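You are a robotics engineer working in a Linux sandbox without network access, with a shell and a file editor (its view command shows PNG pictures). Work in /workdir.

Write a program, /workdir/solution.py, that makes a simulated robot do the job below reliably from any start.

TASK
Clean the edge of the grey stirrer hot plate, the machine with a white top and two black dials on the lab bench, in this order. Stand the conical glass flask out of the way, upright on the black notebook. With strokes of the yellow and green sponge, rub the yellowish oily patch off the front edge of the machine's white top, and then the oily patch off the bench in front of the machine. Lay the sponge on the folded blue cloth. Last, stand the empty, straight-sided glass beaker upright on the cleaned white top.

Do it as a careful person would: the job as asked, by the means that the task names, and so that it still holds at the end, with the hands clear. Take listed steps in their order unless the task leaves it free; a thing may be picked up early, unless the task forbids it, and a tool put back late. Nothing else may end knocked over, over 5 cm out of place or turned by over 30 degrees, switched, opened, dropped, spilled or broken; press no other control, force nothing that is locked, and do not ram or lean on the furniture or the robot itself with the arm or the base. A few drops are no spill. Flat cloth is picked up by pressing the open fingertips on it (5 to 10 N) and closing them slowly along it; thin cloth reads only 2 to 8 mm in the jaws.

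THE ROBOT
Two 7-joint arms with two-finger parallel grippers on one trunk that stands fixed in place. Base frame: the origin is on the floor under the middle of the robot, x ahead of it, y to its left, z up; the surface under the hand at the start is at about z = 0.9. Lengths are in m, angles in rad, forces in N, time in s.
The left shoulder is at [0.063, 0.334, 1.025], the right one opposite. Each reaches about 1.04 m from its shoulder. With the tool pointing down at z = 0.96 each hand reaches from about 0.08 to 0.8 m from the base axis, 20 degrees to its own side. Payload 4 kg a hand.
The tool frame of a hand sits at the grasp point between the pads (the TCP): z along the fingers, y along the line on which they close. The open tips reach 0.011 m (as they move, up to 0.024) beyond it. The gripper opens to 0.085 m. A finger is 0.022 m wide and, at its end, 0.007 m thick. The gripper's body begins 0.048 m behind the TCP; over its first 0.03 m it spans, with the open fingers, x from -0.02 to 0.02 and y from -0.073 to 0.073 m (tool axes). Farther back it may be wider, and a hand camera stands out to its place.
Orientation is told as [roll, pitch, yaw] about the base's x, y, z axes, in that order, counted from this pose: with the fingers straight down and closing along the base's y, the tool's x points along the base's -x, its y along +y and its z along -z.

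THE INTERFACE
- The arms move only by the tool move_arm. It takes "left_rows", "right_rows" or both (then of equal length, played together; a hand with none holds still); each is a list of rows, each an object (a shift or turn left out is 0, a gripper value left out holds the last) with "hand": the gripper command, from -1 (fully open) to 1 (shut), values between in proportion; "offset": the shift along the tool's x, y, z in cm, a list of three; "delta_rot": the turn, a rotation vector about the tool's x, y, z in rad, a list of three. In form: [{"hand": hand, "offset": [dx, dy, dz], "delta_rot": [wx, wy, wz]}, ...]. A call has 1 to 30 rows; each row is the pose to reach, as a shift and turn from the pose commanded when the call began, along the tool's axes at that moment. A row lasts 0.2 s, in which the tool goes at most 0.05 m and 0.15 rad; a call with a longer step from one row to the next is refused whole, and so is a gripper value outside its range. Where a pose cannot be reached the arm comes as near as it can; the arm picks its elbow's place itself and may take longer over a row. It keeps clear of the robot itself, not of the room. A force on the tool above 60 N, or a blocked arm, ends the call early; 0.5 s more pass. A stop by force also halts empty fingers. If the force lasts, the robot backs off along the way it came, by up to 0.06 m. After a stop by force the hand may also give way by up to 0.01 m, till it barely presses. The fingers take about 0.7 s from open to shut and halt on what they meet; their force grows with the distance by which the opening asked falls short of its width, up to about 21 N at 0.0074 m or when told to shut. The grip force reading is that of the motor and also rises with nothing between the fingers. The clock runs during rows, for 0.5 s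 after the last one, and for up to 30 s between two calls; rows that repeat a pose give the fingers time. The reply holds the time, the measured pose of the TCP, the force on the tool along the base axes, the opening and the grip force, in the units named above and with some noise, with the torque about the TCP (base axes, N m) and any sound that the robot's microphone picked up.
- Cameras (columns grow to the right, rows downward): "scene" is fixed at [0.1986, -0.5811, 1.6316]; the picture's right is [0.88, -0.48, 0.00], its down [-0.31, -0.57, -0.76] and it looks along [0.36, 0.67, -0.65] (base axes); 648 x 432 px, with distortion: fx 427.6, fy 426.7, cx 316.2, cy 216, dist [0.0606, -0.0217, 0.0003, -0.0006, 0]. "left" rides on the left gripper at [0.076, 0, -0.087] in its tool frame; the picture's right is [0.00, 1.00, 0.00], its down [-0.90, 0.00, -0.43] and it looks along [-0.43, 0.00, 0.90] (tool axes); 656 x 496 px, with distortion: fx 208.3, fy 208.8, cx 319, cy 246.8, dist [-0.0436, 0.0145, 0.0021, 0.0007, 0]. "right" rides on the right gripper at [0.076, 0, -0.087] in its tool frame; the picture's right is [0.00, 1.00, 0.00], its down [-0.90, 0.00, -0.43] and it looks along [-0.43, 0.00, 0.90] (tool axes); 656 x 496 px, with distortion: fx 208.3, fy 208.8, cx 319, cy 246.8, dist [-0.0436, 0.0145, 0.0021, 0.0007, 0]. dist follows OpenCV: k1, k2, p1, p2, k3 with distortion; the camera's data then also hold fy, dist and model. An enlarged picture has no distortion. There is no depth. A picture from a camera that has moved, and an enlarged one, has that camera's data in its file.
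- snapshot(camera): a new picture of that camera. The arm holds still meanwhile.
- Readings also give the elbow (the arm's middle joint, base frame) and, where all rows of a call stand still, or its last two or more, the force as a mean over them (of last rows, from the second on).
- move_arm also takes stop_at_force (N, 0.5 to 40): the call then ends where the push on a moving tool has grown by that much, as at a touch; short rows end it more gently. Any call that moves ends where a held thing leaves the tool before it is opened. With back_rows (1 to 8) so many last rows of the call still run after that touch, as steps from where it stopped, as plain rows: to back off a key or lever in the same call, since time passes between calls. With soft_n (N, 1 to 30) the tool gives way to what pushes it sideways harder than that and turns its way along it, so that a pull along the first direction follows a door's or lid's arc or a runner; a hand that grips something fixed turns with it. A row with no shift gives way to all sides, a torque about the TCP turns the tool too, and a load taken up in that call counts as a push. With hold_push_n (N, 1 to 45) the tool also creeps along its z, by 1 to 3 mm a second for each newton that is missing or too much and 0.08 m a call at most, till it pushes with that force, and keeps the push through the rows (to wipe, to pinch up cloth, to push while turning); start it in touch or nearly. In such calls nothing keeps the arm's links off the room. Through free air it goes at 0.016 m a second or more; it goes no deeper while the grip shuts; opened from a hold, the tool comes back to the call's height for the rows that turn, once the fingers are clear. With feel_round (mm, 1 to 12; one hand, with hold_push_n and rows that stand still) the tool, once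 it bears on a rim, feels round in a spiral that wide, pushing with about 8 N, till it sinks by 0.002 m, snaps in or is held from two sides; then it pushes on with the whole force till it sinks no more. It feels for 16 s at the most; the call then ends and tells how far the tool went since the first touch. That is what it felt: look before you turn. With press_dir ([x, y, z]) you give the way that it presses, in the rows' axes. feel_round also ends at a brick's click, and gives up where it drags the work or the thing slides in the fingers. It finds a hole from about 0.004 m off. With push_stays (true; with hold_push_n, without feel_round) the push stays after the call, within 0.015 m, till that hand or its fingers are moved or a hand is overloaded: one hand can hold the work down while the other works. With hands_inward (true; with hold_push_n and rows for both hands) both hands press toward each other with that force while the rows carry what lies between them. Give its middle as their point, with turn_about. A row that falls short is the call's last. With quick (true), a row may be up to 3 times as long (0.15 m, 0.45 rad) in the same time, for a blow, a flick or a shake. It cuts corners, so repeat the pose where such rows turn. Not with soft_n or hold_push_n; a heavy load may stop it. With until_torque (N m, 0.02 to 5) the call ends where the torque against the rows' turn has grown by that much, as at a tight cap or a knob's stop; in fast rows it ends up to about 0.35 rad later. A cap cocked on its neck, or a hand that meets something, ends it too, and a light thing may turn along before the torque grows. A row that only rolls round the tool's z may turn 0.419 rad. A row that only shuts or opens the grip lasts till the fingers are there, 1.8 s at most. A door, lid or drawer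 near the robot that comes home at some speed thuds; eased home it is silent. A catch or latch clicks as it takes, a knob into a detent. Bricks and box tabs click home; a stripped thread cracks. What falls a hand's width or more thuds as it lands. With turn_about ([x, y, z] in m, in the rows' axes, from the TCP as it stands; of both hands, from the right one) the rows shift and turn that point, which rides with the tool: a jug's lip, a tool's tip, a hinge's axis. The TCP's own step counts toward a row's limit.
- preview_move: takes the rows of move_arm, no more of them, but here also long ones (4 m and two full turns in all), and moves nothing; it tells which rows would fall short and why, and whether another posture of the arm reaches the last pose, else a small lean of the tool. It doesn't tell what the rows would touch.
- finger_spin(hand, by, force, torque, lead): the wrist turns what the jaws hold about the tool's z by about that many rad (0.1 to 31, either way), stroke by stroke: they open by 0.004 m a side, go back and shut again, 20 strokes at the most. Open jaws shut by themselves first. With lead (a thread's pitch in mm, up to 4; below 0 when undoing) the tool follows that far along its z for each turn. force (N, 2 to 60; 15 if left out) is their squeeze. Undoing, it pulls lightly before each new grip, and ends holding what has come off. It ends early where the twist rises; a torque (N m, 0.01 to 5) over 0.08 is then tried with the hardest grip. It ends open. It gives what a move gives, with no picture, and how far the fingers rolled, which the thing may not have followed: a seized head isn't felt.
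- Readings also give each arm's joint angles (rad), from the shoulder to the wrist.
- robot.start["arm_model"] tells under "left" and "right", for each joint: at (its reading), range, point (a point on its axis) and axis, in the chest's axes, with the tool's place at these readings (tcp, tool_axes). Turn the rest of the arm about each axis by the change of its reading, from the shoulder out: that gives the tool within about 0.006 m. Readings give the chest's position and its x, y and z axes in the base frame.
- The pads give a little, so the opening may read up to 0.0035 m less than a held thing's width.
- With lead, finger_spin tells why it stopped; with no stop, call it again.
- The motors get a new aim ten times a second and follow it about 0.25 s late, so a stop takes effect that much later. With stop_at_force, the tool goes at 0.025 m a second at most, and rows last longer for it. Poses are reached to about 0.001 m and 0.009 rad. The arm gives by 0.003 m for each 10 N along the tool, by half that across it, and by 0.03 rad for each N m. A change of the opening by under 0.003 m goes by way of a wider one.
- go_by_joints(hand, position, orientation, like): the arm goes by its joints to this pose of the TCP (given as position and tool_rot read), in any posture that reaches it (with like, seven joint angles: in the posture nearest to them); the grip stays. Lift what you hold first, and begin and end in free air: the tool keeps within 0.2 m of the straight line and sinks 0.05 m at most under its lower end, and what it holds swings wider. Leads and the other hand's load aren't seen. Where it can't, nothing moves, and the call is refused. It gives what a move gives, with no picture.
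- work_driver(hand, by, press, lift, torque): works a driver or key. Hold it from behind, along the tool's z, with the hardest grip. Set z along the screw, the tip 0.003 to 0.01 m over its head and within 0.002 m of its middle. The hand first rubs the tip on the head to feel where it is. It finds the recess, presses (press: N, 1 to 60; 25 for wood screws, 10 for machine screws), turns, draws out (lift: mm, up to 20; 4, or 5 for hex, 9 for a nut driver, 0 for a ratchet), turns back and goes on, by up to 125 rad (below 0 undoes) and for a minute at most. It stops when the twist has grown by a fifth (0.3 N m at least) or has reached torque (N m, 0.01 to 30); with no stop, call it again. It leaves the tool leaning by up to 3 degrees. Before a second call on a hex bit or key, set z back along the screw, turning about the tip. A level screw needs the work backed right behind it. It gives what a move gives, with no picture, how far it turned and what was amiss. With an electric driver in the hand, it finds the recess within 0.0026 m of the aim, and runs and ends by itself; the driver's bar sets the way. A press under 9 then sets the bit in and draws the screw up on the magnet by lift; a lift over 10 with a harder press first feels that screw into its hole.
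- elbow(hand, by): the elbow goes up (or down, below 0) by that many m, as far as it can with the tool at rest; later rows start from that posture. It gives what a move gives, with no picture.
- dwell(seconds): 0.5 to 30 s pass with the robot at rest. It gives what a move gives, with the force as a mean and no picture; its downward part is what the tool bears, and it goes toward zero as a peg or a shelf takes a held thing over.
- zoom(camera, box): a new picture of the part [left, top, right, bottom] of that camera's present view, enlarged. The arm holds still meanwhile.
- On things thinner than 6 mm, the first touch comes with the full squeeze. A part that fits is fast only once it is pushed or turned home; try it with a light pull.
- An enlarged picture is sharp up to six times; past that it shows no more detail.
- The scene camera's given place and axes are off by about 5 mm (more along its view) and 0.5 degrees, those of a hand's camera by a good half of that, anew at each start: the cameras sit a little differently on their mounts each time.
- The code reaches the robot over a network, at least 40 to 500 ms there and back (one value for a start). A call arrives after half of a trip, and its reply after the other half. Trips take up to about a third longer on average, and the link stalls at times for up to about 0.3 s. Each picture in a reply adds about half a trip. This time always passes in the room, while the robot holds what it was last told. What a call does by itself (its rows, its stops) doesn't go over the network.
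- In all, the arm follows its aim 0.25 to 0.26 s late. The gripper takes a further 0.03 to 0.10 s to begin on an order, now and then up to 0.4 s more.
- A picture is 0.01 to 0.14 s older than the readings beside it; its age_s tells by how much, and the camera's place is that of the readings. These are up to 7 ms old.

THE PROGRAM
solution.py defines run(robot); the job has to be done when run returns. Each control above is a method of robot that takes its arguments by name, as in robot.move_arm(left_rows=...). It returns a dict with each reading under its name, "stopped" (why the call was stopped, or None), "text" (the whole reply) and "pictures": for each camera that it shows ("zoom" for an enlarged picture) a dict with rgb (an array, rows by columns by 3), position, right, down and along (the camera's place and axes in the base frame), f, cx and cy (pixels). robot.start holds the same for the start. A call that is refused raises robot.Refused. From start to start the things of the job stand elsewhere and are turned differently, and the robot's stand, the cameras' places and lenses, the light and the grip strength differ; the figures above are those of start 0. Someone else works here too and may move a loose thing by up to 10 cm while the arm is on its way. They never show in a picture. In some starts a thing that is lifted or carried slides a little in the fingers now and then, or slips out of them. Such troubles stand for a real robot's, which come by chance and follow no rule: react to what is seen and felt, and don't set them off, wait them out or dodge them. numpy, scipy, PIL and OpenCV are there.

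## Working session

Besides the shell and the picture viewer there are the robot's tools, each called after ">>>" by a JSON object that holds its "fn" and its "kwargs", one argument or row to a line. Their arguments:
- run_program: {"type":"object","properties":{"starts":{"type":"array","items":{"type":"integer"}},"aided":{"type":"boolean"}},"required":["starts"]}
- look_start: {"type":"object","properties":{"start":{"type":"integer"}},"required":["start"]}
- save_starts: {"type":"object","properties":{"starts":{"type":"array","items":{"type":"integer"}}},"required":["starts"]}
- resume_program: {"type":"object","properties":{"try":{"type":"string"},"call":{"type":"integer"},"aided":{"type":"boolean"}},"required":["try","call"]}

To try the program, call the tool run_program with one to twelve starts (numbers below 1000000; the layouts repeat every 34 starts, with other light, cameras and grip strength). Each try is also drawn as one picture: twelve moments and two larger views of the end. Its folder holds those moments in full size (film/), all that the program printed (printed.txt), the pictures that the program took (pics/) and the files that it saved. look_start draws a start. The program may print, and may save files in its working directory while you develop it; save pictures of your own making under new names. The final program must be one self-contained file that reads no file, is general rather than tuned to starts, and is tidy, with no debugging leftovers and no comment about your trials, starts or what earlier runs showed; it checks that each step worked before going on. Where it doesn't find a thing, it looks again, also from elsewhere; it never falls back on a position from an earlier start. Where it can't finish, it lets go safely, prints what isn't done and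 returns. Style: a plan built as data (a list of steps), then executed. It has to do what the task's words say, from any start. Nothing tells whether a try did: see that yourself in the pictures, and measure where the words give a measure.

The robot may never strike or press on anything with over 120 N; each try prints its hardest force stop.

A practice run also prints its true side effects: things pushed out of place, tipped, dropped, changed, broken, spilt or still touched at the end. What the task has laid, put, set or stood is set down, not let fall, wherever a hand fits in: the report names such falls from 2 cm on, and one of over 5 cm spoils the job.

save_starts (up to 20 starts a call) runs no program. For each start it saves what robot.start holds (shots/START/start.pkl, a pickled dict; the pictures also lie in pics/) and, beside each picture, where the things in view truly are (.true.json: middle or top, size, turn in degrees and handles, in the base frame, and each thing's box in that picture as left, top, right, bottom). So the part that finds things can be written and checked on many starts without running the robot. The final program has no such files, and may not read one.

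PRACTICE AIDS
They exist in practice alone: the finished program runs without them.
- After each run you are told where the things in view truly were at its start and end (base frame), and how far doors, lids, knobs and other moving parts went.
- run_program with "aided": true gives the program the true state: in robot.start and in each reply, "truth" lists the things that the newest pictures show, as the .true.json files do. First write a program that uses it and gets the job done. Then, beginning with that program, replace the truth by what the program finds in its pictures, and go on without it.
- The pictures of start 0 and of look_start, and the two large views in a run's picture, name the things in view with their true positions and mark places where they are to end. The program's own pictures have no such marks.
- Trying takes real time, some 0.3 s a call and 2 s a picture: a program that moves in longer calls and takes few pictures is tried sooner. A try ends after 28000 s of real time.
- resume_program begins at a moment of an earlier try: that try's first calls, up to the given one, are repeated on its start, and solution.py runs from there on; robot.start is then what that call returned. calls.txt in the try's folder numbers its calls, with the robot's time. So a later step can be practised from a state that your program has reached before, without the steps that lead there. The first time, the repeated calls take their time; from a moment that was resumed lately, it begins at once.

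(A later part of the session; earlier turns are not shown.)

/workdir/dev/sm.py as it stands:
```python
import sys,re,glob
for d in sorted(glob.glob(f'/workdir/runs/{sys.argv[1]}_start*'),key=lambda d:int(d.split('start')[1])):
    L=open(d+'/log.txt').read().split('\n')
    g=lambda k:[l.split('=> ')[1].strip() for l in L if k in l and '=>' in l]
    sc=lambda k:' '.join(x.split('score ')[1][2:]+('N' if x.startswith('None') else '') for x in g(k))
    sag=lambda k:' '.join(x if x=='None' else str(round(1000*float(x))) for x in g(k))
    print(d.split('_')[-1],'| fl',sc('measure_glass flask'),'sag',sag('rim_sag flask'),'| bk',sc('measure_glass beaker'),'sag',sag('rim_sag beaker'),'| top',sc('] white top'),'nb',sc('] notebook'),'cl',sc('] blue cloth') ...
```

>>> {"fn": "run_program", "kwargs": {
  "starts": [34,40,41,42,43,44,45,46,47,48],
  "aided": true
}}

```text
start 34: the program ran to its end; ended at 403 s after 194 calls; force stops 0; side effects: none; picture: runs/018_start34/film.png
truly, at the start (base frame, m): conical flask middle [0.596, 0.156, 1.072], turned 4.0 degrees; notebook middle [0.47, -0.21, 0.906], turned 90.0 degrees; sponge middle [0.401, 0.008, 0.916]; folded cleaning cloth middle [0.69, -0.06, 0.91], turned 90.0 degrees; lab beaker middle [0.34, 0.346, 0.947], turned 90.0 degrees; stirrer plate heat dial middle [0.471, 0.215, 0.95], turned to 270.0 degrees (shut 270.0, open 0.0); lab balance side door middle [0.568, 0.339, 1.091], slid to 0.0 (shut 0.0, open 0.108); stirrer plate stir dial middle [0.471, 0.125, 0.95], turned to 0.0 degrees (shut 0.0, open 180.0); lab balance tare button middle [0.423, 0.378, 0.951], slid to -0.0 (shut 0.0, open 0.002); stirring rod middle [0.318, -0.25, 0.903], turned -87.0 degrees; measuring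 cylinder middle [0.668, -0.22, 1.025], turned -90.0 degrees; stirrer plate middle [0.612, 0.17, 0.95], turned -90.0 degrees; balance pan middle [0.568, 0.44, 0.993], turned 90.0 degrees; lab balance middle [0.543, 0.44, 1.055], turned -90.0 degrees
truly, at the end (base frame, m): conical flask middle [0.472, -0.203, 0.985], turned -21.0 degrees; notebook middle [0.47, -0.21, 0.906], turned 90.0 degrees; sponge middle [0.676, -0.052, 0.936]; folded cleaning cloth middle [0.69, -0.06, 0.91], turned 90.0 degrees; lab beaker middle [0.625, 0.173, 1.047], turned 37.0 degrees; plate top [0.628, 0.17, 1.0], turned -90.0 degrees; lab balance side door middle [0.568, 0.339, 1.091], slid to 0.0 (shut 0.0, open 0.108); lab balance tare button middle [0.423, 0.378, 0.951], slid to -0.0 (shut 0.0, open 0.002); stirrer plate heat dial middle [0.471, 0.215, 0.95], turned to 270.0 degrees (shut 270.0, open 0.0); stirring rod middle [0.318, -0.25, 0.903], turned -87.0 degrees; balance pan middle [0.568, 0.44, 0.993], turned 90.0 degrees; lab balance middle [0.543, 0.44, 1.055], turned -90.0 degrees; measuring cylinder middle [0.668, -0.22, 1.025], turned -90.0 degrees; stirrer plate stir dial middle [0.471, 0.125, 0.95], turned to 0.0 degrees (shut 0.0, open 180.0); test tube rack middle [0.478, -0.44, 0.937], turned -90.0 degrees
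truly, parts that move: stirrer plate heat dial turns from 270 (shut) to 0 (open) degrees: 270 at the start, 270 to 270 on the way, 270 at the end; lab balance side door slides from 0 (shut) to 108 (open) mm: 0 at the start, 0 to 0 on the way, 0 at the end; stirrer plate stir dial turns from 0 (shut) to 180 (open) degrees: 0 at the start, 0 to 0 on the way, 0 at the end; lab balance tare button slides from 0 (shut) to 2 (open) mm: -0 at the start, -0 to -0 on the way, -0 at the end; right lab bench gas tap turns from 0 (shut) to 88 (open) degrees: 0 at the start, 0 to 0 on the way, 0 at the end; top lab bench drawer slides from 0 (shut) to 525 (open) mm: 0 at the start, 0 to 0 on the way, 0 at the end; second lab bench drawer slides from 0 (shut) to 525 (open) mm: 0 at the start, 0 to 0 on the way, 0 at the end; socket switch turns from -7 (shut) to 7 (open) degrees: -7 at the start, -7 to -7 on the way, -7 at the end
All steps are done.

start 40: the program ran to its end; ended at 299 s after 175 calls; force stops 0; side effects: none; picture: runs/018_start40/film.png
truly, at the start (base frame, m): conical flask middle [0.553, 0.138, 1.072], turned 130.0 degrees; notebook middle [0.403, -0.28, 0.906], turned -94.0 degrees; sponge middle [0.344, -0.022, 0.916]; folded cleaning cloth middle [0.697, -0.121, 0.91], turned -79.0 degrees; lab beaker middle [0.29, 0.296, 0.947], turned 90.0 degrees; plate top [0.578, 0.12, 1.0], turned -90.0 degrees; lab balance side door middle [0.518, 0.289, 1.091], slid to 0.0 (shut 0.0, open 0.108); stirrer plate heat dial middle [0.421, 0.165, 0.95], turned to 270.0 degrees (shut 270.0, open 0.0); stirrer plate stir dial middle [0.421, 0.075, 0.95], turned to 0.0 degrees (shut 0.0, open 180.0); lab balance tare button middle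 [0.373, 0.328, 0.951], slid to -0.0 (shut 0.0, open 0.002); stirrer plate middle [0.562, 0.12, 0.95], turned -90.0 degrees; balance pan middle [0.518, 0.39, 0.993], turned 90.0 degrees; lab balance middle [0.493, 0.39, 1.055], turned -90.0 degrees; measuring cylinder middle [0.618, -0.27, 1.025], turned -90.0 degrees; stirring rod middle [0.268, -0.3, 0.903], turned -87.0 degrees
truly, at the end (base frame, m): conical flask middle [0.403, -0.282, 0.985], turned 94.0 degrees; notebook middle [0.403, -0.28, 0.906], turned -94.0 degrees; sponge middle [0.68, -0.122, 0.936]; folded cleaning cloth middle [0.697, -0.121, 0.91], turned -79.0 degrees; lab beaker middle [0.578, 0.113, 1.047], turned 110.0 degrees; plate top [0.578, 0.12, 1.0], turned -90.0 degrees; lab balance side door middle [0.518, 0.289, 1.091], slid to 0.0 (shut 0.0, open 0.108); lab balance tare button middle [0.373, 0.328, 0.951], slid to -0.0 (shut 0.0, open 0.002); balance pan middle [0.518, 0.39, 0.993], turned 90.0 degrees; lab balance middle [0.493, 0.39, 1.055], turned -90.0 degrees; measuring cylinder middle [0.618, -0.27, 1.025], turned -90.0 degrees; stirrer plate heat dial middle [0.421, 0.165, 0.95], turned to 270.0 degrees (shut 270.0, open 0.0); stirring rod middle [0.268, -0.3, 0.903], turned -87.0 degrees; stirrer plate stir dial middle [0.421, 0.075, 0.95], turned to 0.0 degrees (shut 0.0, open 180.0); test tube middle [0.817, -0.221, 1.299], turned 158.0 degrees; test tube middle [0.817, -0.251, 1.299], turned 158.0 degrees
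truly, parts that move: lab balance side door slides from 0 (shut) to 108 (open) mm: 0 at the start, 0 to 0 on the way, 0 at the end; stirrer plate heat dial turns from 270 (shut) to 0 (open) degrees: 270 at the start, 270 to 270 on the way, 270 at the end; stirrer plate stir dial turns from 0 (shut) to 180 (open) degrees: 0 at the start, 0 to 0 on the way, 0 at the end; lab balance tare button slides from 0 (shut) to 2 (open) mm: -0 at the start, -0 to -0 on the way, -0 at the end; right lab bench gas tap turns from 0 (shut) to 88 (open) degrees: 0 at the start, 0 to 0 on the way, 0 at the end; top lab bench drawer slides from 0 (shut) to 525 (open) mm: 0 at the start, 0 to 0 on the way, 0 at the end; second lab bench drawer slides from 0 (shut) to 525 (open) mm: 0 at the start, 0 to 0 on the way, 0 at the end; socket switch turns from -7 (shut) to 7 (open) degrees: -7 at the start, -7 to -7 on the way, -7 at the end
All steps are done.

start 41: the program ran to its end; ended at 323 s after 183 calls; force stops 0; side effects: none; picture: runs/018_start41/film.png
truly, at the start (base frame, m): conical flask middle [0.558, 0.12, 1.072], turned 90.0 degrees; notebook middle [0.42, -0.26, 0.906], turned 90.0 degrees; sponge middle [0.325, -0.076, 0.916]; folded cleaning cloth middle [0.64, -0.11, 0.91], turned 90.0 degrees; lab beaker middle [0.29, 0.296, 0.947], turned 90.0 degrees; plate top [0.578, 0.12, 1.0], turned -90.0 degrees; lab balance side door middle [0.518, 0.289, 1.091], slid to 0.0 (shut 0.0, open 0.108); stirrer plate heat dial middle [0.421, 0.165, 0.95], turned to 270.0 degrees (shut 270.0, open 0.0); stirrer plate stir dial middle [0.421, 0.075, 0.95], turned to 0.0 degrees (shut 0.0, open 180.0); lab balance tare button middle [0.373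, 0.328, 0.951], slid to -0.0 (shut 0.0, open 0.002); stirrer plate middle [0.563, 0.12, 0.95], turned -90.0 degrees; balance pan middle [0.518, 0.39, 0.993], turned 90.0 degrees; lab balance middle [0.493, 0.39, 1.055], turned -90.0 degrees; measuring cylinder middle [0.618, -0.27, 1.025], turned -90.0 degrees; stirring rod middle [0.268, -0.3, 0.903], turned -87.0 degrees
truly, at the end (base frame, m): conical flask middle [0.417, -0.255, 0.985], turned 60.0 degrees; notebook middle [0.42, -0.26, 0.906], turned 90.0 degrees; sponge middle [0.626, -0.111, 0.936]; folded cleaning cloth middle [0.64, -0.11, 0.91], turned 90.0 degrees; lab beaker middle [0.579, 0.116, 1.047], turned 112.0 degrees; plate top [0.578, 0.12, 1.0], turned -90.0 degrees; lab balance side door middle [0.518, 0.289, 1.091], slid to 0.0 (shut 0.0, open 0.108); lab balance tare button middle [0.373, 0.328, 0.951], slid to -0.0 (shut 0.0, open 0.002); balance pan middle [0.518, 0.39, 0.993], turned 90.0 degrees; lab balance middle [0.493, 0.39, 1.055], turned -90.0 degrees; measuring cylinder middle [0.618, -0.27, 1.025], turned -90.0 degrees; stirrer plate heat dial middle [0.421, 0.165, 0.95], turned to 270.0 degrees (shut 270.0, open 0.0); stirring rod middle [0.268, -0.3, 0.903], turned -87.0 degrees; stirrer plate stir dial middle [0.421, 0.075, 0.95], turned to 0.0 degrees (shut 0.0, open 180.0); test tube middle [0.817, -0.221, 1.299], turned 158.0 degrees; test tube middle [0.817, -0.251, 1.299], turned 158.0 degrees
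truly, parts that move: lab balance side door slides from 0 (shut) to 108 (open) mm: 0 at the start, 0 to 0 on the way, 0 at the end; stirrer plate heat dial turns from 270 (shut) to 0 (open) degrees: 270 at the start, 270 to 270 on the way, 270 at the end; stirrer plate stir dial turns from 0 (shut) to 180 (open) degrees: 0 at the start, 0 to 0 on the way, 0 at the end; lab balance tare button slides from 0 (shut) to 2 (open) mm: -0 at the start, -0 to -0 on the way, -0 at the end; right lab bench gas tap turns from 0 (shut) to 88 (open) degrees: 0 at the start, 0 to 0 on the way, 0 at the end; top lab bench drawer slides from 0 (shut) to 525 (open) mm: 0 at the start, 0 to 0 on the way, 0 at the end; second lab bench drawer slides from 0 (shut) to 525 (open) mm: 0 at the start, 0 to 0 on the way, 0 at the end; socket switch turns from -7 (shut) to 7 (open) degrees: -7 at the start, -7 to -7 on the way, -7 at the end
All steps are done.

start 42: the program ran to its end; ended at 517 s after 231 calls; force stops 0; side effects: none; picture: runs/018_start42/film.png
truly, at the start (base frame, m): conical flask middle [0.658, 0.17, 1.072], turned 90.0 degrees; notebook middle [0.52, -0.21, 0.906], turned 90.0 degrees; sponge middle [0.55, -0.032, 0.916]; folded cleaning cloth middle [0.803, -0.054, 0.91], turned -82.0 degrees; lab beaker middle [0.38, 0.253, 0.947], turned -100.0 degrees; plate top [0.678, 0.17, 1.0], turned -90.0 degrees; stirrer plate stir dial middle [0.521, 0.125, 0.95], turned to 0.0 degrees (shut 0.0, open 180.0); stirrer plate heat dial middle [0.521, 0.215, 0.95], turned to 270.0 degrees (shut 270.0, open 0.0); stirring rod middle [0.368, -0.25, 0.903], turned -87.0 degrees; lab balance side door middle [0.618, 0.339, 1.091], slid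 to 0.0 (shut 0.0, open 0.108); lab balance tare button middle [0.473, 0.378, 0.951], slid to -0.0 (shut 0.0, open 0.002); stirrer plate middle [0.663, 0.17, 0.95], turned -90.0 degrees; measuring cylinder middle [0.718, -0.22, 1.025], turned -90.0 degrees; balance pan middle [0.618, 0.44, 0.993], turned 90.0 degrees
truly, at the end (base frame, m): conical flask middle [0.514, -0.204, 0.985], turned 66.0 degrees; notebook middle [0.52, -0.21, 0.906], turned 90.0 degrees; sponge middle [0.802, -0.054, 0.936]; folded cleaning cloth middle [0.803, -0.054, 0.91], turned -82.0 degrees; lab beaker middle [0.679, 0.17, 1.047], turned -61.0 degrees; plate top [0.678, 0.17, 1.0], turned -90.0 degrees; lab balance tare button middle [0.473, 0.378, 0.951], slid to -0.0 (shut 0.0, open 0.002); lab balance side door middle [0.618, 0.339, 1.091], slid to 0.0 (shut 0.0, open 0.108); stirring rod middle [0.368, -0.25, 0.903], turned -87.0 degrees; stirrer plate heat dial middle [0.521, 0.215, 0.95], turned to 270.0 degrees (shut 270.0, open 0.0); balance pan middle [0.618, 0.44, 0.993], turned 90.0 degrees; lab balance middle [0.593, 0.44, 1.055], turned -90.0 degrees; stirrer plate stir dial middle [0.521, 0.125, 0.95], turned to 0.0 degrees (shut 0.0, open 180.0); measuring cylinder middle [0.718, -0.22, 1.025], turned -90.0 degrees; test tube rack middle [0.528, -0.44, 0.937], turned -90.0 degrees
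truly, parts that move: stirrer plate stir dial turns from 0 (shut) to 180 (open) degrees: 0 at the start, 0 to 0 on the way, 0 at the end; stirrer plate heat dial turns from 270 (shut) to 0 (open) degrees: 270 at the start, 270 to 270 on the way, 270 at the end; lab balance side door slides from 0 (shut) to 108 (open) mm: 0 at the start, 0 to 0 on the way, 0 at the end; lab balance tare button slides from 0 (shut) to 2 (open) mm: -0 at the start, -0 to -0 on the way, -0 at the end; right lab bench gas tap turns from 0 (shut) to 88 (open) degrees: 0 at the start, 0 to 0 on the way, 0 at the end; second socket switch turns from -7 (shut) to 7 (open) degrees: 7 at the start, 7 to 7 on the way, 7 at the end; top lab bench drawer slides from 0 (shut) to 525 (open) mm: 0 at the start, 0 to 0 on the way, 0 at the end; second lab bench drawer slides from 0 (shut) to 525 (open) mm: 0 at the start, 0 to 0 on the way, 0 at the end
All steps are done.

start 43: the program ran to its end; ended at 356 s after 211 calls; force stops 0; side effects: none; picture: runs/018_start43/film.png
truly, at the start (base frame, m): conical flask middle [0.539, 0.172, 1.072], turned -65.0 degrees; notebook middle [0.409, -0.249, 0.906], turned -87.0 degrees; sponge middle [0.305, 0.01, 0.916]; folded cleaning cloth middle [0.64, -0.06, 0.91], turned 90.0 degrees; lab beaker middle [0.329, 0.269, 0.947], turned 64.0 degrees; plate top [0.578, 0.17, 1.0], turned -90.0 degrees; lab balance side door middle [0.518, 0.339, 1.091], slid to 0.0 (shut 0.0, open 0.108); stirrer plate heat dial middle [0.421, 0.215, 0.95], turned to 270.0 degrees (shut 270.0, open 0.0); stirrer plate stir dial middle [0.421, 0.125, 0.95], turned to 0.0 degrees (shut 0.0, open 180.0); lab balance tare button middle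 [0.373, 0.378, 0.951], slid to -0.0 (shut 0.0, open 0.002); stirrer plate middle [0.562, 0.17, 0.95], turned -90.0 degrees; measuring cylinder middle [0.618, -0.22, 1.025], turned -90.0 degrees; balance pan middle [0.518, 0.44, 0.993], turned 90.0 degrees; stirring rod middle [0.268, -0.25, 0.903], turned -87.0 degrees; lab balance middle [0.493, 0.44, 1.055], turned -90.0 degrees
truly, at the end (base frame, m): conical flask middle [0.408, -0.245, 0.985], turned -98.0 degrees; notebook middle [0.409, -0.249, 0.906], turned -87.0 degrees; sponge middle [0.618, -0.052, 0.936]; folded cleaning cloth middle [0.639, -0.059, 0.91], turned 90.0 degrees; lab beaker middle [0.577, 0.168, 1.047], turned 117.0 degrees; plate top [0.578, 0.17, 1.0], turned -90.0 degrees; lab balance side door middle [0.518, 0.339, 1.091], slid to 0.0 (shut 0.0, open 0.108); lab balance tare button middle [0.373, 0.378, 0.951], slid to -0.0 (shut 0.0, open 0.002); balance pan middle [0.518, 0.44, 0.993], turned 90.0 degrees; stirrer plate heat dial middle [0.421, 0.215, 0.95], turned to 270.0 degrees (shut 270.0, open 0.0); lab balance middle [0.493, 0.44, 1.055], turned -90.0 degrees; measuring cylinder middle [0.618, -0.22, 1.025], turned -90.0 degrees; stirring rod middle [0.268, -0.25, 0.903], turned -87.0 degrees; stirrer plate stir dial middle [0.421, 0.125, 0.95], turned to 0.0 degrees (shut 0.0, open 180.0); test tube rack middle [0.428, -0.44, 0.937], turned -90.0 degrees; test tube middle [0.817, -0.201, 1.299], turned 158.0 degrees
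truly, parts that move: lab balance side door slides from 0 (shut) to 108 (open) mm: 0 at the start, 0 to 0 on the way, 0 at the end; stirrer plate heat dial turns from 270 (shut) to 0 (open) degrees: 270 at the start, 270 to 270 on the way, 270 at the end; stirrer plate stir dial turns from 0 (shut) to 180 (open) degrees: 0 at the start, 0 to 0 on the way, 0 at the end; lab balance tare button slides from 0 (shut) to 2 (open) mm: -0 at the start, -0 to -0 on the way, -0 at the end; right lab bench gas tap turns from 0 (shut) to 88 (open) degrees: 0 at the start, 0 to 0 on the way, 0 at the end; top lab bench drawer slides from 0 (shut) to 525 (open) mm: 0 at the start, 0 to 0 on the way, 0 at the end; socket switch turns from -7 (shut) to 7 (open) degrees: -7 at the start, -7 to -7 on the way, -7 at the end; second socket switch turns from -7 (shut) to 7 (open) degrees: 7 at the start, 7 to 7 on the way, 7 at the end
Could not stand the beaker on the white top: the beaker slid down in the fingers.
All steps are done.

start 44: the program ran to its end; ended at 445 s after 242 calls; force stops 0; side effects: none; picture: runs/018_start44/film.png
truly, at the start (base frame, m): conical flask middle [0.56, 0.056, 1.072], turned 123.0 degrees; notebook middle [0.428, -0.289, 0.906], turned -1.0 degrees; sponge middle [0.442, -0.117, 0.916]; folded cleaning cloth middle [0.658, -0.145, 0.91], turned 92.0 degrees; lab beaker middle [0.345, 0.165, 0.947], turned -107.0 degrees; lab balance side door middle [0.518, 0.239, 1.091], slid to 0.0 (shut 0.0, open 0.108); stirrer plate heat dial middle [0.421, 0.115, 0.95], turned to 270.0 degrees (shut 270.0, open 0.0); stirrer plate stir dial middle [0.421, 0.025, 0.95], turned to 0.0 degrees (shut 0.0, open 180.0);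 lab balance tare button middle [0.373, 0.278, 0.951], slid to -0.0 (shut 0.0, open 0.002); stirrer plate middle [0.563, 0.07, 0.95], turned -90.0 degrees; stirring rod middle [0.268, -0.35, 0.903], turned -87.0 degrees; balance pan middle [0.518, 0.34, 0.993], turned 90.0 degrees; lab balance middle [0.493, 0.34, 1.055], turned -90.0 degrees; measuring cylinder middle [0.618, -0.32, 1.025], turned -90.0 degrees
truly, at the end (base frame, m): conical flask middle [0.427, -0.29, 0.985], turned 93.0 degrees; notebook middle [0.428, -0.289, 0.906], turned -1.0 degrees; sponge middle [0.653, -0.146, 0.936]; folded cleaning cloth middle [0.659, -0.145, 0.91], turned 92.0 degrees; lab beaker middle [0.576, 0.069, 1.047], turned -74.0 degrees; plate top [0.578, 0.07, 1.0], turned -90.0 degrees; lab balance side door middle [0.518, 0.239, 1.091], slid to 0.0 (shut 0.0, open 0.108); lab balance tare button middle [0.373, 0.278, 0.951], slid to -0.0 (shut 0.0, open 0.002); balance pan middle [0.518, 0.34, 0.993], turned 90.0 degrees; lab balance middle [0.493, 0.34, 1.055], turned -90.0 degrees; measuring cylinder middle [0.618, -0.32, 1.025], turned -90.0 degrees; stirrer plate stir dial middle [0.421, 0.025, 0.95], turned to 0.0 degrees (shut 0.0, open 180.0); stirrer plate heat dial middle [0.421, 0.115, 0.95], turned to 270.0 degrees (shut 270.0, open 0.0); stirring rod middle [0.268, -0.35, 0.903], turned -87.0 degrees; test tube middle [0.817, -0.271, 1.299], turned 158.0 degrees; test tube middle [0.817, -0.301, 1.299], turned 158.0 degrees
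truly, parts that move: lab balance side door slides from 0 (shut) to 108 (open) mm: 0 at the start, 0 to 0 on the way, 0 at the end; stirrer plate heat dial turns from 270 (shut) to 0 (open) degrees: 270 at the start, 270 to 270 on the way, 270 at the end; stirrer plate stir dial turns from 0 (shut) to 180 (open) degrees: 0 at the start, 0 to 0 on the way, 0 at the end; lab balance tare button slides from 0 (shut) to 2 (open) mm: -0 at the start, -0 to -0 on the way, -0 at the end; right lab bench gas tap turns from 0 (shut) to 88 (open) degrees: 0 at the start, 0 to 0 on the way, 0 at the end; top lab bench drawer slides from 0 (shut) to 525 (open) mm: 0 at the start, 0 to 0 on the way, 0 at the end; second lab bench drawer slides from 0 (shut) to 525 (open) mm: 0 at the start, 0 to 0 on the way, 0 at the end; socket switch turns from -7 (shut) to 7 (open) degrees: -7 at the start, -7 to -7 on the way, -7 at the end
Could not see that the flask and the sponge stay put: the sponge had to be put back on the blue cloth.
All steps are done.

start 45: the program ran to its end; ended at 331 s after 187 calls; force stops 0; side effects: none; picture: runs/018_start45/film.png
truly, at the start (base frame, m): conical flask middle [0.645, 0.164, 1.072], turned 9.0 degrees; notebook middle [0.495, -0.21, 0.906], turned -168.0 degrees; sponge middle [0.577, -0.019, 0.916]; folded cleaning cloth middle [0.776, -0.06, 0.91], turned -7.0 degrees; lab beaker middle [0.39, 0.346, 0.947], turned 90.0 degrees; plate top [0.678, 0.17, 1.0], turned -90.0 degrees; stirrer plate heat dial middle [0.521, 0.215, 0.95], turned to 270.0 degrees (shut 270.0, open 0.0); stirrer plate stir dial middle [0.521, 0.125, 0.95], turned to 0.0 degrees (shut 0.0, open 180.0); lab balance tare button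 middle [0.473, 0.378, 0.951], slid to -0.0 (shut 0.0, open 0.002); lab balance side door middle [0.618, 0.339, 1.091], slid to 0.0 (shut 0.0, open 0.108); stirring rod middle [0.368, -0.25, 0.903], turned -87.0 degrees; stirrer plate middle [0.663, 0.17, 0.95], turned -90.0 degrees; measuring cylinder middle [0.718, -0.22, 1.025], turned -90.0 degrees; balance pan middle [0.618, 0.44, 0.993], turned 90.0 degrees
truly, at the end (base frame, m): conical flask middle [0.494, -0.21, 0.985], turned -19.0 degrees; notebook middle [0.495, -0.21, 0.906], turned -168.0 degrees; sponge middle [0.774, -0.053, 0.936]; folded cleaning cloth middle [0.776, -0.06, 0.91], turned -7.0 degrees; lab beaker middle [0.679, 0.169, 1.047], turned 114.0 degrees; plate top [0.678, 0.17, 1.0], turned -90.0 degrees; lab balance tare button middle [0.473, 0.378, 0.951], slid to -0.0 (shut 0.0, open 0.002); lab balance side door middle [0.618, 0.339, 1.091], slid to 0.0 (shut 0.0, open 0.108); stirring rod middle [0.368, -0.25, 0.903], turned -87.0 degrees; stirrer plate heat dial middle [0.521, 0.215, 0.95], turned to 270.0 degrees (shut 270.0, open 0.0); balance pan middle [0.618, 0.44, 0.993], turned 90.0 degrees; lab balance middle [0.593, 0.44, 1.055], turned -90.0 degrees; stirrer plate stir dial middle [0.521, 0.125, 0.95], turned to 0.0 degrees (shut 0.0, open 180.0); measuring cylinder middle [0.718, -0.22, 1.025], turned -90.0 degrees; test tube rack middle [0.528, -0.44, 0.937], turned -90.0 degrees
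truly, parts that move: stirrer plate heat dial turns from 270 (shut) to 0 (open) degrees: 270 at the start, 270 to 270 on the way, 270 at the end; stirrer plate stir dial turns from 0 (shut) to 180 (open) degrees: 0 at the start, 0 to 0 on the way, 0 at the end; lab balance tare button slides from 0 (shut) to 2 (open) mm: -0 at the start, -0 to -0 on the way, -0 at the end; lab balance side door slides from 0 (shut) to 108 (open) mm: 0 at the start, 0 to 0 on the way, 0 at the end; right lab bench gas tap turns from 0 (shut) to 88 (open) degrees: 0 at the start, 0 to 0 on the way, 0 at the end; top lab bench drawer slides from 0 (shut) to 525 (open) mm: 0 at the start, 0 to 0 on the way, 0 at the end; second lab bench drawer slides from 0 (shut) to 525 (open) mm: 0 at the start, 0 to 0 on the way, 0 at the end; socket switch turns from -7 (shut) to 7 (open) degrees: -7 at the start, -7 to -7 on the way, -7 at the end
All steps are done.

start 46: the program ran to its end; ended at 421 s after 223 calls; force stops 0; side effects: none; picture: runs/018_start46/film.png
truly, at the start (base frame, m): conical flask middle [0.608, 0.07, 1.072], turned 90.0 degrees; notebook middle [0.47, -0.31, 0.906], turned 90.0 degrees; sponge middle [0.453, -0.135, 0.916]; folded cleaning cloth middle [0.69, -0.16, 0.91], turned 90.0 degrees; lab beaker middle [0.403, 0.166, 0.947], turned -109.0 degrees; plate top [0.628, 0.07, 1.0], turned -90.0 degrees; lab balance side door middle [0.568, 0.239, 1.091], slid to 0.0 (shut 0.0, open 0.108); stirrer plate heat dial middle [0.471, 0.115, 0.95], turned to 270.0 degrees (shut 270.0, open 0.0); lab balance tare button middle [0.423, 0.278, 0.951], slid to -0.0 (shut 0.0, open 0.002); stirrer plate stir dial middle [0.471, 0.025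, 0.95], turned to 0.0 degrees (shut 0.0, open 180.0); balance pan middle [0.568, 0.34, 0.993], turned 90.0 degrees; stirring rod middle [0.318, -0.35, 0.903], turned -87.0 degrees; lab balance middle [0.543, 0.34, 1.055], turned -90.0 degrees; stirrer plate middle [0.612, 0.07, 0.95], turned -90.0 degrees; measuring cylinder middle [0.668, -0.32, 1.025], turned -90.0 degrees
truly, at the end (base frame, m): conical flask middle [0.471, -0.302, 0.985], turned 58.0 degrees; notebook middle [0.47, -0.31, 0.906], turned 90.0 degrees; sponge middle [0.677, -0.159, 0.936]; folded cleaning cloth middle [0.69, -0.159, 0.91], turned 90.0 degrees; lab beaker middle [0.622, 0.071, 1.047], turned -79.0 degrees; plate top [0.628, 0.07, 1.0], turned -90.0 degrees; lab balance side door middle [0.568, 0.239, 1.091], slid to 0.0 (shut 0.0, open 0.108); lab balance tare button middle [0.423, 0.278, 0.951], slid to -0.0 (shut 0.0, open 0.002); balance pan middle [0.568, 0.34, 0.993], turned 90.0 degrees; lab balance middle [0.543, 0.34, 1.055], turned -90.0 degrees; stirrer plate stir dial middle [0.471, 0.025, 0.95], turned to 0.0 degrees (shut 0.0, open 180.0); stirring rod middle [0.318, -0.35, 0.903], turned -87.0 degrees; measuring cylinder middle [0.668, -0.32, 1.025], turned -90.0 degrees; stirrer plate heat dial middle [0.471, 0.115, 0.95], turned to 270.0 degrees (shut 270.0, open 0.0)
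truly, parts that move: lab balance side door slides from 0 (shut) to 108 (open) mm: 0 at the start, 0 to 0 on the way, 0 at the end; stirrer plate heat dial turns from 270 (shut) to 0 (open) degrees: 270 at the start, 270 to 270 on the way, 270 at the end; lab balance tare button slides from 0 (shut) to 2 (open) mm: -0 at the start, -0 to -0 on the way, -0 at the end; stirrer plate stir dial turns from 0 (shut) to 180 (open) degrees: 0 at the start, 0 to 0 on the way, 0 at the end; right lab bench gas tap turns from 0 (shut) to 88 (open) degrees: 0 at the start, 0 to 0 on the way, 0 at the end; top lab bench drawer slides from 0 (shut) to 525 (open) mm: 0 at the start, 0 to 0 on the way, 0 at the end; second lab bench drawer slides from 0 (shut) to 525 (open) mm: 0 at the start, 0 to 0 on the way, 0 at the end; socket switch turns from -7 (shut) to 7 (open) degrees: -7 at the start, -7 to -7 on the way, -7 at the end
All steps are done.

start 47: the program ran to its end; ended at 554 s after 250 calls; force stops 0; side effects: none; picture: runs/018_start47/film.png
truly, at the start (base frame, m): conical flask middle [0.601, 0.085, 1.072], turned 50.0 degrees; notebook middle [0.429, -0.29, 0.906], turned 3.0 degrees; sponge middle [0.361, -0.111, 0.916]; folded cleaning cloth middle [0.69, -0.16, 0.91], turned 90.0 degrees; lab beaker middle [0.374, 0.163, 0.947], turned -114.0 degrees; plate top [0.628, 0.07, 1.0], turned -90.0 degrees; lab balance side door middle [0.568, 0.239, 1.091], slid to 0.0 (shut 0.0, open 0.108); stirrer plate heat dial middle [0.471, 0.115, 0.95], turned to 270.0 degrees (shut 270.0, open 0.0); stirrer plate stir dial middle [0.471, 0.025, 0.95], turned to 0.0 degrees (shut 0.0, open 180.0); lab balance tare button middle [0.423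, 0.278, 0.951], slid to -0.0 (shut 0.0, open 0.002); stirring rod middle [0.318, -0.35, 0.903], turned -87.0 degrees; balance pan middle [0.568, 0.34, 0.993], turned 90.0 degrees; stirrer plate middle [0.612, 0.07, 0.95], turned -90.0 degrees; lab balance middle [0.543, 0.34, 1.055], turned -90.0 degrees; measuring cylinder middle [0.668, -0.32, 1.025], turned -90.0 degrees
truly, at the end (base frame, m): conical flask middle [0.428, -0.29, 0.985], turned 18.0 degrees; notebook middle [0.429, -0.29, 0.906], turned 3.0 degrees; sponge middle [0.67, -0.157, 0.936]; folded cleaning cloth middle [0.69, -0.16, 0.91], turned 90.0 degrees; lab beaker middle [0.626, 0.068, 1.047], turned -76.0 degrees; plate top [0.628, 0.07, 1.0], turned -90.0 degrees; lab balance side door middle [0.568, 0.239, 1.091], slid to 0.0 (shut 0.0, open 0.108); lab balance tare button middle [0.423, 0.278, 0.951], slid to -0.0 (shut 0.0, open 0.002); balance pan middle [0.568, 0.34, 0.993], turned 90.0 degrees; lab balance middle [0.543, 0.34, 1.055], turned -90.0 degrees; stirring rod middle [0.318, -0.35, 0.903], turned -87.0 degrees; stirrer plate stir dial middle [0.471, 0.025, 0.95], turned to 0.0 degrees (shut 0.0, open 180.0); measuring cylinder middle [0.668, -0.32, 1.025], turned -90.0 degrees; stirrer plate heat dial middle [0.471, 0.115, 0.95], turned to 270.0 degrees (shut 270.0, open 0.0)
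truly, parts that move: lab balance side door slides from 0 (shut) to 108 (open) mm: 0 at the start, 0 to 0 on the way, 0 at the end; stirrer plate heat dial turns from 270 (shut) to 0 (open) degrees: 270 at the start, 270 to 270 on the way, 270 at the end; stirrer plate stir dial turns from 0 (shut) to 180 (open) degrees: 0 at the start, 0 to 0 on the way, 0 at the end; lab balance tare button slides from 0 (shut) to 2 (open) mm: -0 at the start, -0 to -0 on the way, -0 at the end; right lab bench gas tap turns from 0 (shut) to 88 (open) degrees: 0 at the start, 0 to 0 on the way, 0 at the end; top lab bench drawer slides from 0 (shut) to 525 (open) mm: 0 at the start, 0 to 0 on the way, 0 at the end; second lab bench drawer slides from 0 (shut) to 525 (open) mm: 0 at the start, 0 to 0 on the way, 0 at the end; socket switch turns from -7 (shut) to 7 (open) degrees: -7 at the start, -7 to -7 on the way, -7 at the end
All steps are done.

start 48: the program ran to its end; ended at 429 s after 238 calls; force stops 0; side effects: none; picture: runs/018_start48/film.png
truly, at the start (base frame, m): conical flask middle [0.608, 0.12, 1.072], turned 90.0 degrees; notebook middle [0.441, -0.271, 0.906], turned 177.0 degrees; sponge middle [0.392, -0.046, 0.916]; folded cleaning cloth middle [0.672, -0.108, 0.91], turned 176.0 degrees; lab beaker middle [0.351, 0.225, 0.947], turned 82.0 degrees; plate top [0.628, 0.12, 1.0], turned -90.0 degrees; lab balance side door middle [0.568, 0.289, 1.091], slid to 0.0 (shut 0.0, open 0.108); stirrer plate heat dial middle [0.471, 0.165, 0.95], turned to 270.0 degrees (shut 270.0, open 0.0); stirrer plate stir dial middle [0.471, 0.075, 0.95], turned to 0.0 degrees (shut 0.0, open 180.0); lab balance tare button middle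 [0.423, 0.328, 0.951], slid to -0.0 (shut 0.0, open 0.002); stirring rod middle [0.318, -0.3, 0.903], turned -87.0 degrees; stirrer plate middle [0.613, 0.12, 0.95], turned -90.0 degrees; balance pan middle [0.568, 0.39, 0.993], turned 90.0 degrees; lab balance middle [0.543, 0.39, 1.055], turned -90.0 degrees; measuring cylinder middle [0.668, -0.27, 1.025], turned -90.0 degrees
truly, at the end (base frame, m): conical flask middle [0.431, -0.266, 0.985], turned 55.0 degrees; notebook middle [0.441, -0.271, 0.906], turned 177.0 degrees; sponge middle [0.662, -0.104, 0.936]; folded cleaning cloth middle [0.672, -0.108, 0.91], turned 176.0 degrees; lab beaker middle [0.619, 0.126, 1.047], turned 29.0 degrees; plate top [0.628, 0.12, 1.0], turned -90.0 degrees; lab balance side door middle [0.568, 0.289, 1.091], slid to 0.0 (shut 0.0, open 0.108); lab balance tare button middle [0.423, 0.328, 0.951], slid to -0.0 (shut 0.0, open 0.002); balance pan middle [0.568, 0.39, 0.993], turned 90.0 degrees; lab balance middle [0.543, 0.39, 1.055], turned -90.0 degrees; stirring rod middle [0.318, -0.3, 0.903], turned -87.0 degrees; stirrer plate heat dial middle [0.471, 0.165, 0.95], turned to 270.0 degrees (shut 270.0, open 0.0); measuring cylinder middle [0.668, -0.27, 1.025], turned -90.0 degrees; stirrer plate stir dial middle [0.471, 0.075, 0.95], turned to 0.0 degrees (shut 0.0, open 180.0)
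truly, parts that move: lab balance side door slides from 0 (shut) to 108 (open) mm: 0 at the start, 0 to 0 on the way, 0 at the end; stirrer plate heat dial turns from 270 (shut) to 0 (open) degrees: 270 at the start, 270 to 270 on the way, 270 at the end; stirrer plate stir dial turns from 0 (shut) to 180 (open) degrees: 0 at the start, 0 to 0 on the way, 0 at the end; lab balance tare button slides from 0 (shut) to 2 (open) mm: -0 at the start, -0 to -0 on the way, -0 at the end; right lab bench gas tap turns from 0 (shut) to 88 (open) degrees: 0 at the start, 0 to 0 on the way, 0 at the end; top lab bench drawer slides from 0 (shut) to 525 (open) mm: 0 at the start, 0 to 0 on the way, 0 at the end; second lab bench drawer slides from 0 (shut) to 525 (open) mm: 0 at the start, 0 to 0 on the way, 0 at the end; socket switch turns from -7 (shut) to 7 (open) degrees: -7 at the start, -7 to -7 on the way, -7 at the end
Could not stand the beaker on the white top: the beaker slid down in the fingers.
All steps are done.
```

```bash
cd /workdir; python3 dev/sm.py 018; for s in 43 48; do grep -n "STEP stand the beaker" -m1 -A40 runs/018_start$s/log.txt | grep -B9 -A9 SETBACK | cut -c1-125; echo; done; awk '/STEP lay the sponge/{f=1} f&&/touch_down/{g=1} g' runs/018_start44/log.txt | grep -E "\* sponge|r release|r touch|cloth \[" | cut -c1-110 | head -14
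```

```text
start34 | fl 73 85 85 62 62 62 sag -9 6 9 3 | bk 86 85 85 83 96 80 sag 6 6 6 6 6 | top 72 75 93 nb 68 38 59 86 86 cl 64 76 47 49 49 cyl 50 bal 50 | oil 383 0 0 2620 0 0 | room 0.0255
start40 | fl 75 82 63 60 60 sag -6 6 6 6 | bk 79 79 79 85 94 83 sag -3 -3 -3 -3 -3 | top 78 78 92 nb 64 40 58 73 73 cl 56 72 46 44 38 cyl 53 bal 59 | oil 790 0 0 2458 0 0 | room 0.0254
start41 | fl 75 85 61 58 58 sag -6 -9 -6 0 | bk 78 77 76 84 95 86 sag 3 6 6 3 6 | top 73 79 93 nb 63 42 60 79 80 cl 60 76 47 46 42 cyl 50 bal 64 | oil 822 0 0 2622 0 0 | room 0.0256
start42 | fl 54 86 59 66 67 sag -9 3 6 3 | bk 73 73 73 85 95 79 sag 9 9 9 9 6 | top 68 77 81 nb 64 43 61 78 78 cl 55 71 44 44 45 cyl 49 bal 52 | oil 801 0 0 2582 0 0 | room 0.0182
start43 | fl 81 85 84 64 67 67 sag 0 15 15 9 | bk 76 74 75 10N 10N 58 83 83 95 88 sag 3 6 45 6 9 9 9 6 | top 70 77 90 nb 62 34 58 78 76 cl 58 74 47 43 40 cyl 43 bal 55 | oil 0 0 2434 0 0 | room 0.0248
start44 | fl 83 83 84 59 56 55 55 sag -3 12 9 9 | bk 79 79 78 88 93 83 sag 6 6 0 0 3 | top 70 79 92 nb 65 23 71 62 81 81 81 cl 51 72 46 29 72 46 30 28 cyl 48 bal 53 | oil 999 0 0 2372 0 0 | room 0.0244
start45 | fl 72 85 84 65 64 64 sag -3 6 6 0 | bk 87 86 86 88 95 81 sag 3 3 3 6 3 | top 71 77 88 nb 69 25 69 64 86 85 cl 58 72 45 46 46 cyl 59 bal 49 | oil 0 0 2503 0 0 | room 0.0256
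start46 | fl 78 86 61 66 66 sag -9 3 6 3 | bk 78 78 77 84 95 82 sag 3 12 6 6 6 | top 65 79 86 nb 63 37 56 73 74 cl 56 75 47 38 34 cyl 51 bal 50 | oil 810 0 0 2519 0 0 | room 0.0227
start47 | fl 79 83 60 62 62 sag -6 6 9 3 | bk 75 74 75 86 95 83 sag 0 3 3 3 0 | top 63 79 78 nb 71 27 61 67 81 82 cl 56 74 47 37 34 cyl 55 bal 52 | oil 565 0 0 2462 0 0 | room 0.0251
start48 | fl 75 87 58 62 61 sag -9 3 3 3 | bk 73 74 74 11N 11N 75 78 76 76 95 81 sag 12 12 48 12 24 9 9 9 | top 64 75 87 nb 67 25 59 57 75 75 cl 60 74 46 43 41 cyl 43 bal 55 | oil 807 0 0 2610 0 0 | room 0.0153
263-    > 166 camera_skew [0.3114, 0.2136, 1.0441, -1.0946, 0.249] => [0.0004, 0.0002] 
264-  167 302.9 l take_glass 5 [0.3156, 0.2085, 1.0209] [0.0, 0.25, 2.049] F [0.6, -0.2, -0.3] w 0.0853 0.1 el [-0.0, 0.35, 1
265-  168 305.9 l take_glass 12 [0.3237, 0.1973, 0.9661] [0.0, 0.25, 2.049] F [-0.6, 0.0, 0.0] w 0.0853 0.1 el [0.04, 0.34, 1
266-    > 169 rim_sag beaker [0.3237, 0.1973, 0.9661, -1.0926, 0.25] => 0.0030 
267-  170 307.5 l take_glass 3 [0.3241, 0.1975, 0.9665] [0.0, 0.25, 2.049] F [-0.6, 0.0, 1.5] w 0.0688 38.2 el [0.04, 0.34, 1
268-    > 171 rim_sag beaker [0.3241, 0.1975, 0.9665, -1.0926, 0.25] => 0.0060 
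269-      * lab beaker [0.325, 0.192, 0.971] 0 72.0
270-  172 310.2 l lift_glass 9 [0.324, 0.1973, 1.0298] [-0.002, 0.25, 2.049] F [0.1, 0.9, -0.9] w 0.0688 38.3 el [0.0, 0.35, 
271-    > 173 rim_sag beaker [0.324, 0.1973, 1.0298, -1.0921, 0.25] => 0.0450 
272-SETBACK
273-STEP free the left hand
274-      * lab beaker [0.324, 0.191, 0.948] 0 72.0
275-  174 313.2 l touch_down 30 [0.3235, 0.1966, 1.0062] [-0.002, 0.251, 2.049] F [0.0, -0.1, -0.3] w 0.0688 37.6 el [0.02, 0
276-  175 314.3 l touch_down 21 [0.3234, 0.1966, 1.0062] [0.0, 0.25, 2.049] F [0.3, -0.3, 0.9] w 0.0688 37.6 el [0.02, 0.35, 
277-  176 315.7 l release 3 [0.3234, 0.1966, 1.0062] [0.0, 0.25, 2.049] F [0.8, 0.3, 0.0] w 0.0771 0.0 el [0.02, 0.35, 1.44] 
278-  177 317.1 l release 3 [0.3234, 0.1966, 1.0062] [0.0, 0.25, 2.049] F [0.0, -0.8, 0.1] w 0.0852 0.0 el [0.02, 0.35, 1.44]
279-  178 319.1 l release 7 [0.3147, 0.2153, 1.0845] [0.003, 0.249, 2.051] F [-0.1, 0.0, 0.7] w 0.0852 0.0 el [-0.02, 0.36, 1
280-STEP free the right hand
281-STEP stand the beaker on the white top

301-    > 187 camera_skew [0.3776, 0.1526, 1.0445, 0.5226, 0.255] => [-0.0009, 0.0015] 
302-  188 362.2 l take_glass 5 [0.3825, 0.1551, 1.0208] [-0.005, 0.244, -2.619] F [-0.8, -0.4, -0.5] w 0.0851 0.1 el [0.1, 0.
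303-  189 365.3 l take_glass 12 [0.3957, 0.1614, 0.9663] [-0.002, 0.253, -2.618] F [0.8, 0.8, 0.2] w 0.0851 0.0 el [0.13, 0.2
304-    > 190 rim_sag beaker [0.3957, 0.1614, 0.9663, 0.5241, 0.253] => 0.0120 
305-  191 367.4 l take_glass 3 [0.3957, 0.1613, 0.9668] [0.0, 0.253, -2.618] F [-1.0, 0.7, 1.3] w 0.0696 43.5 el [0.12, 0.29,
306-    > 192 rim_sag beaker [0.3957, 0.1613, 0.9668, 0.5236, 0.253] => 0.0120 
307-      * lab beaker [0.396, 0.161, 0.971] 1 73.0
308-  193 370.4 l lift_glass 9 [0.3959, 0.163, 1.029] [0.0, 0.253, -2.618] F [0.4, 0.0, -0.3] w 0.0689 43.8 el [0.1, 0.31, 1.
309-    > 194 rim_sag beaker [0.3959, 0.163, 1.029, 0.5236, 0.253] => 0.0480 
310-SETBACK
311-STEP free the left hand
312-      * lab beaker [0.395, 0.16, 0.948] 1 73.0
313-  195 373.9 l touch_down 30 [0.3955, 0.1624, 1.006] [0.0, 0.253, -2.618] F [-0.3, 0.3, 0.0] w 0.0689 44.1 el [0.11, 0.3, 
314-  196 375.1 l touch_down 21 [0.3953, 0.1624, 1.006] [-0.002, 0.251, -2.618] F [0.2, 0.3, 0.0] w 0.0689 43.7 el [0.11, 0.3
315-  197 376.6 l release 3 [0.3953, 0.1624, 1.006] [-0.002, 0.251, -2.618] F [0.5, -0.6, 0.0] w 0.077 0.0 el [0.11, 0.3, 1.4
316-  198 378.1 l release 3 [0.3953, 0.1624, 1.006] [-0.002, 0.251, -2.618] F [0.1, -0.4, -0.1] w 0.0847 0.0 el [0.11, 0.3, 1
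317-  199 380.2 l release 7 [0.3786, 0.1526, 1.0841] [-0.002, 0.251, -2.618] F [0.0, 0.6, 0.3] w 0.0847 0.0 el [0.08, 0.32, 1
318-STEP free the right hand
319-STEP stand the beaker on the white top

  166 338.5 r touch_down 14 [0.6424, -0.1418, 0.9576] [0.0, 0.45, -2.821] F [0.5, 0.4, 0.3] w 0.0323 9.9 el [0
  167 340.2 r release 3 [0.642, -0.1419, 0.9573] [0.0, 0.45, -2.821] F [-0.9, -0.3, 0.4] w 0.0429 5.9 el [0.25
  168 342.0 r release 3 [0.642, -0.1419, 0.9574] [0.0, 0.45, -2.821] F [0.5, 0.1, 0.0] w 0.0852 0.1 el [0.25, 
      * sponge [0.638, -0.14, 0.936] None None
  169 344.1 r release 7 [0.6082, -0.1535, 1.0294] [0.0, 0.45, -2.821] F [-0.7, -0.5, 1.1] w 0.0852 0.0 el [0.2
      * sponge [0.631, -0.14, 0.936] None None
      * sponge [0.619, -0.141, 0.936] None None
      * sponge [0.613, -0.141, 0.936] None None
      * sponge [0.607, -0.142, 0.936] None None
      * sponge [0.605, -0.141, 0.991] None None
    > choose way_to_cloth [[0.4729, -0.2036, 1.117, 0.308, 0.45], [0.654, -0.146, 0.977, 0.308, 0.45]] room 0.
      * sponge [0.604, -0.14, 1.096] None None
      * sponge [0.538, -0.172, 1.096] None None
      * sponge [0.473, -0.204, 1.095] None None
```

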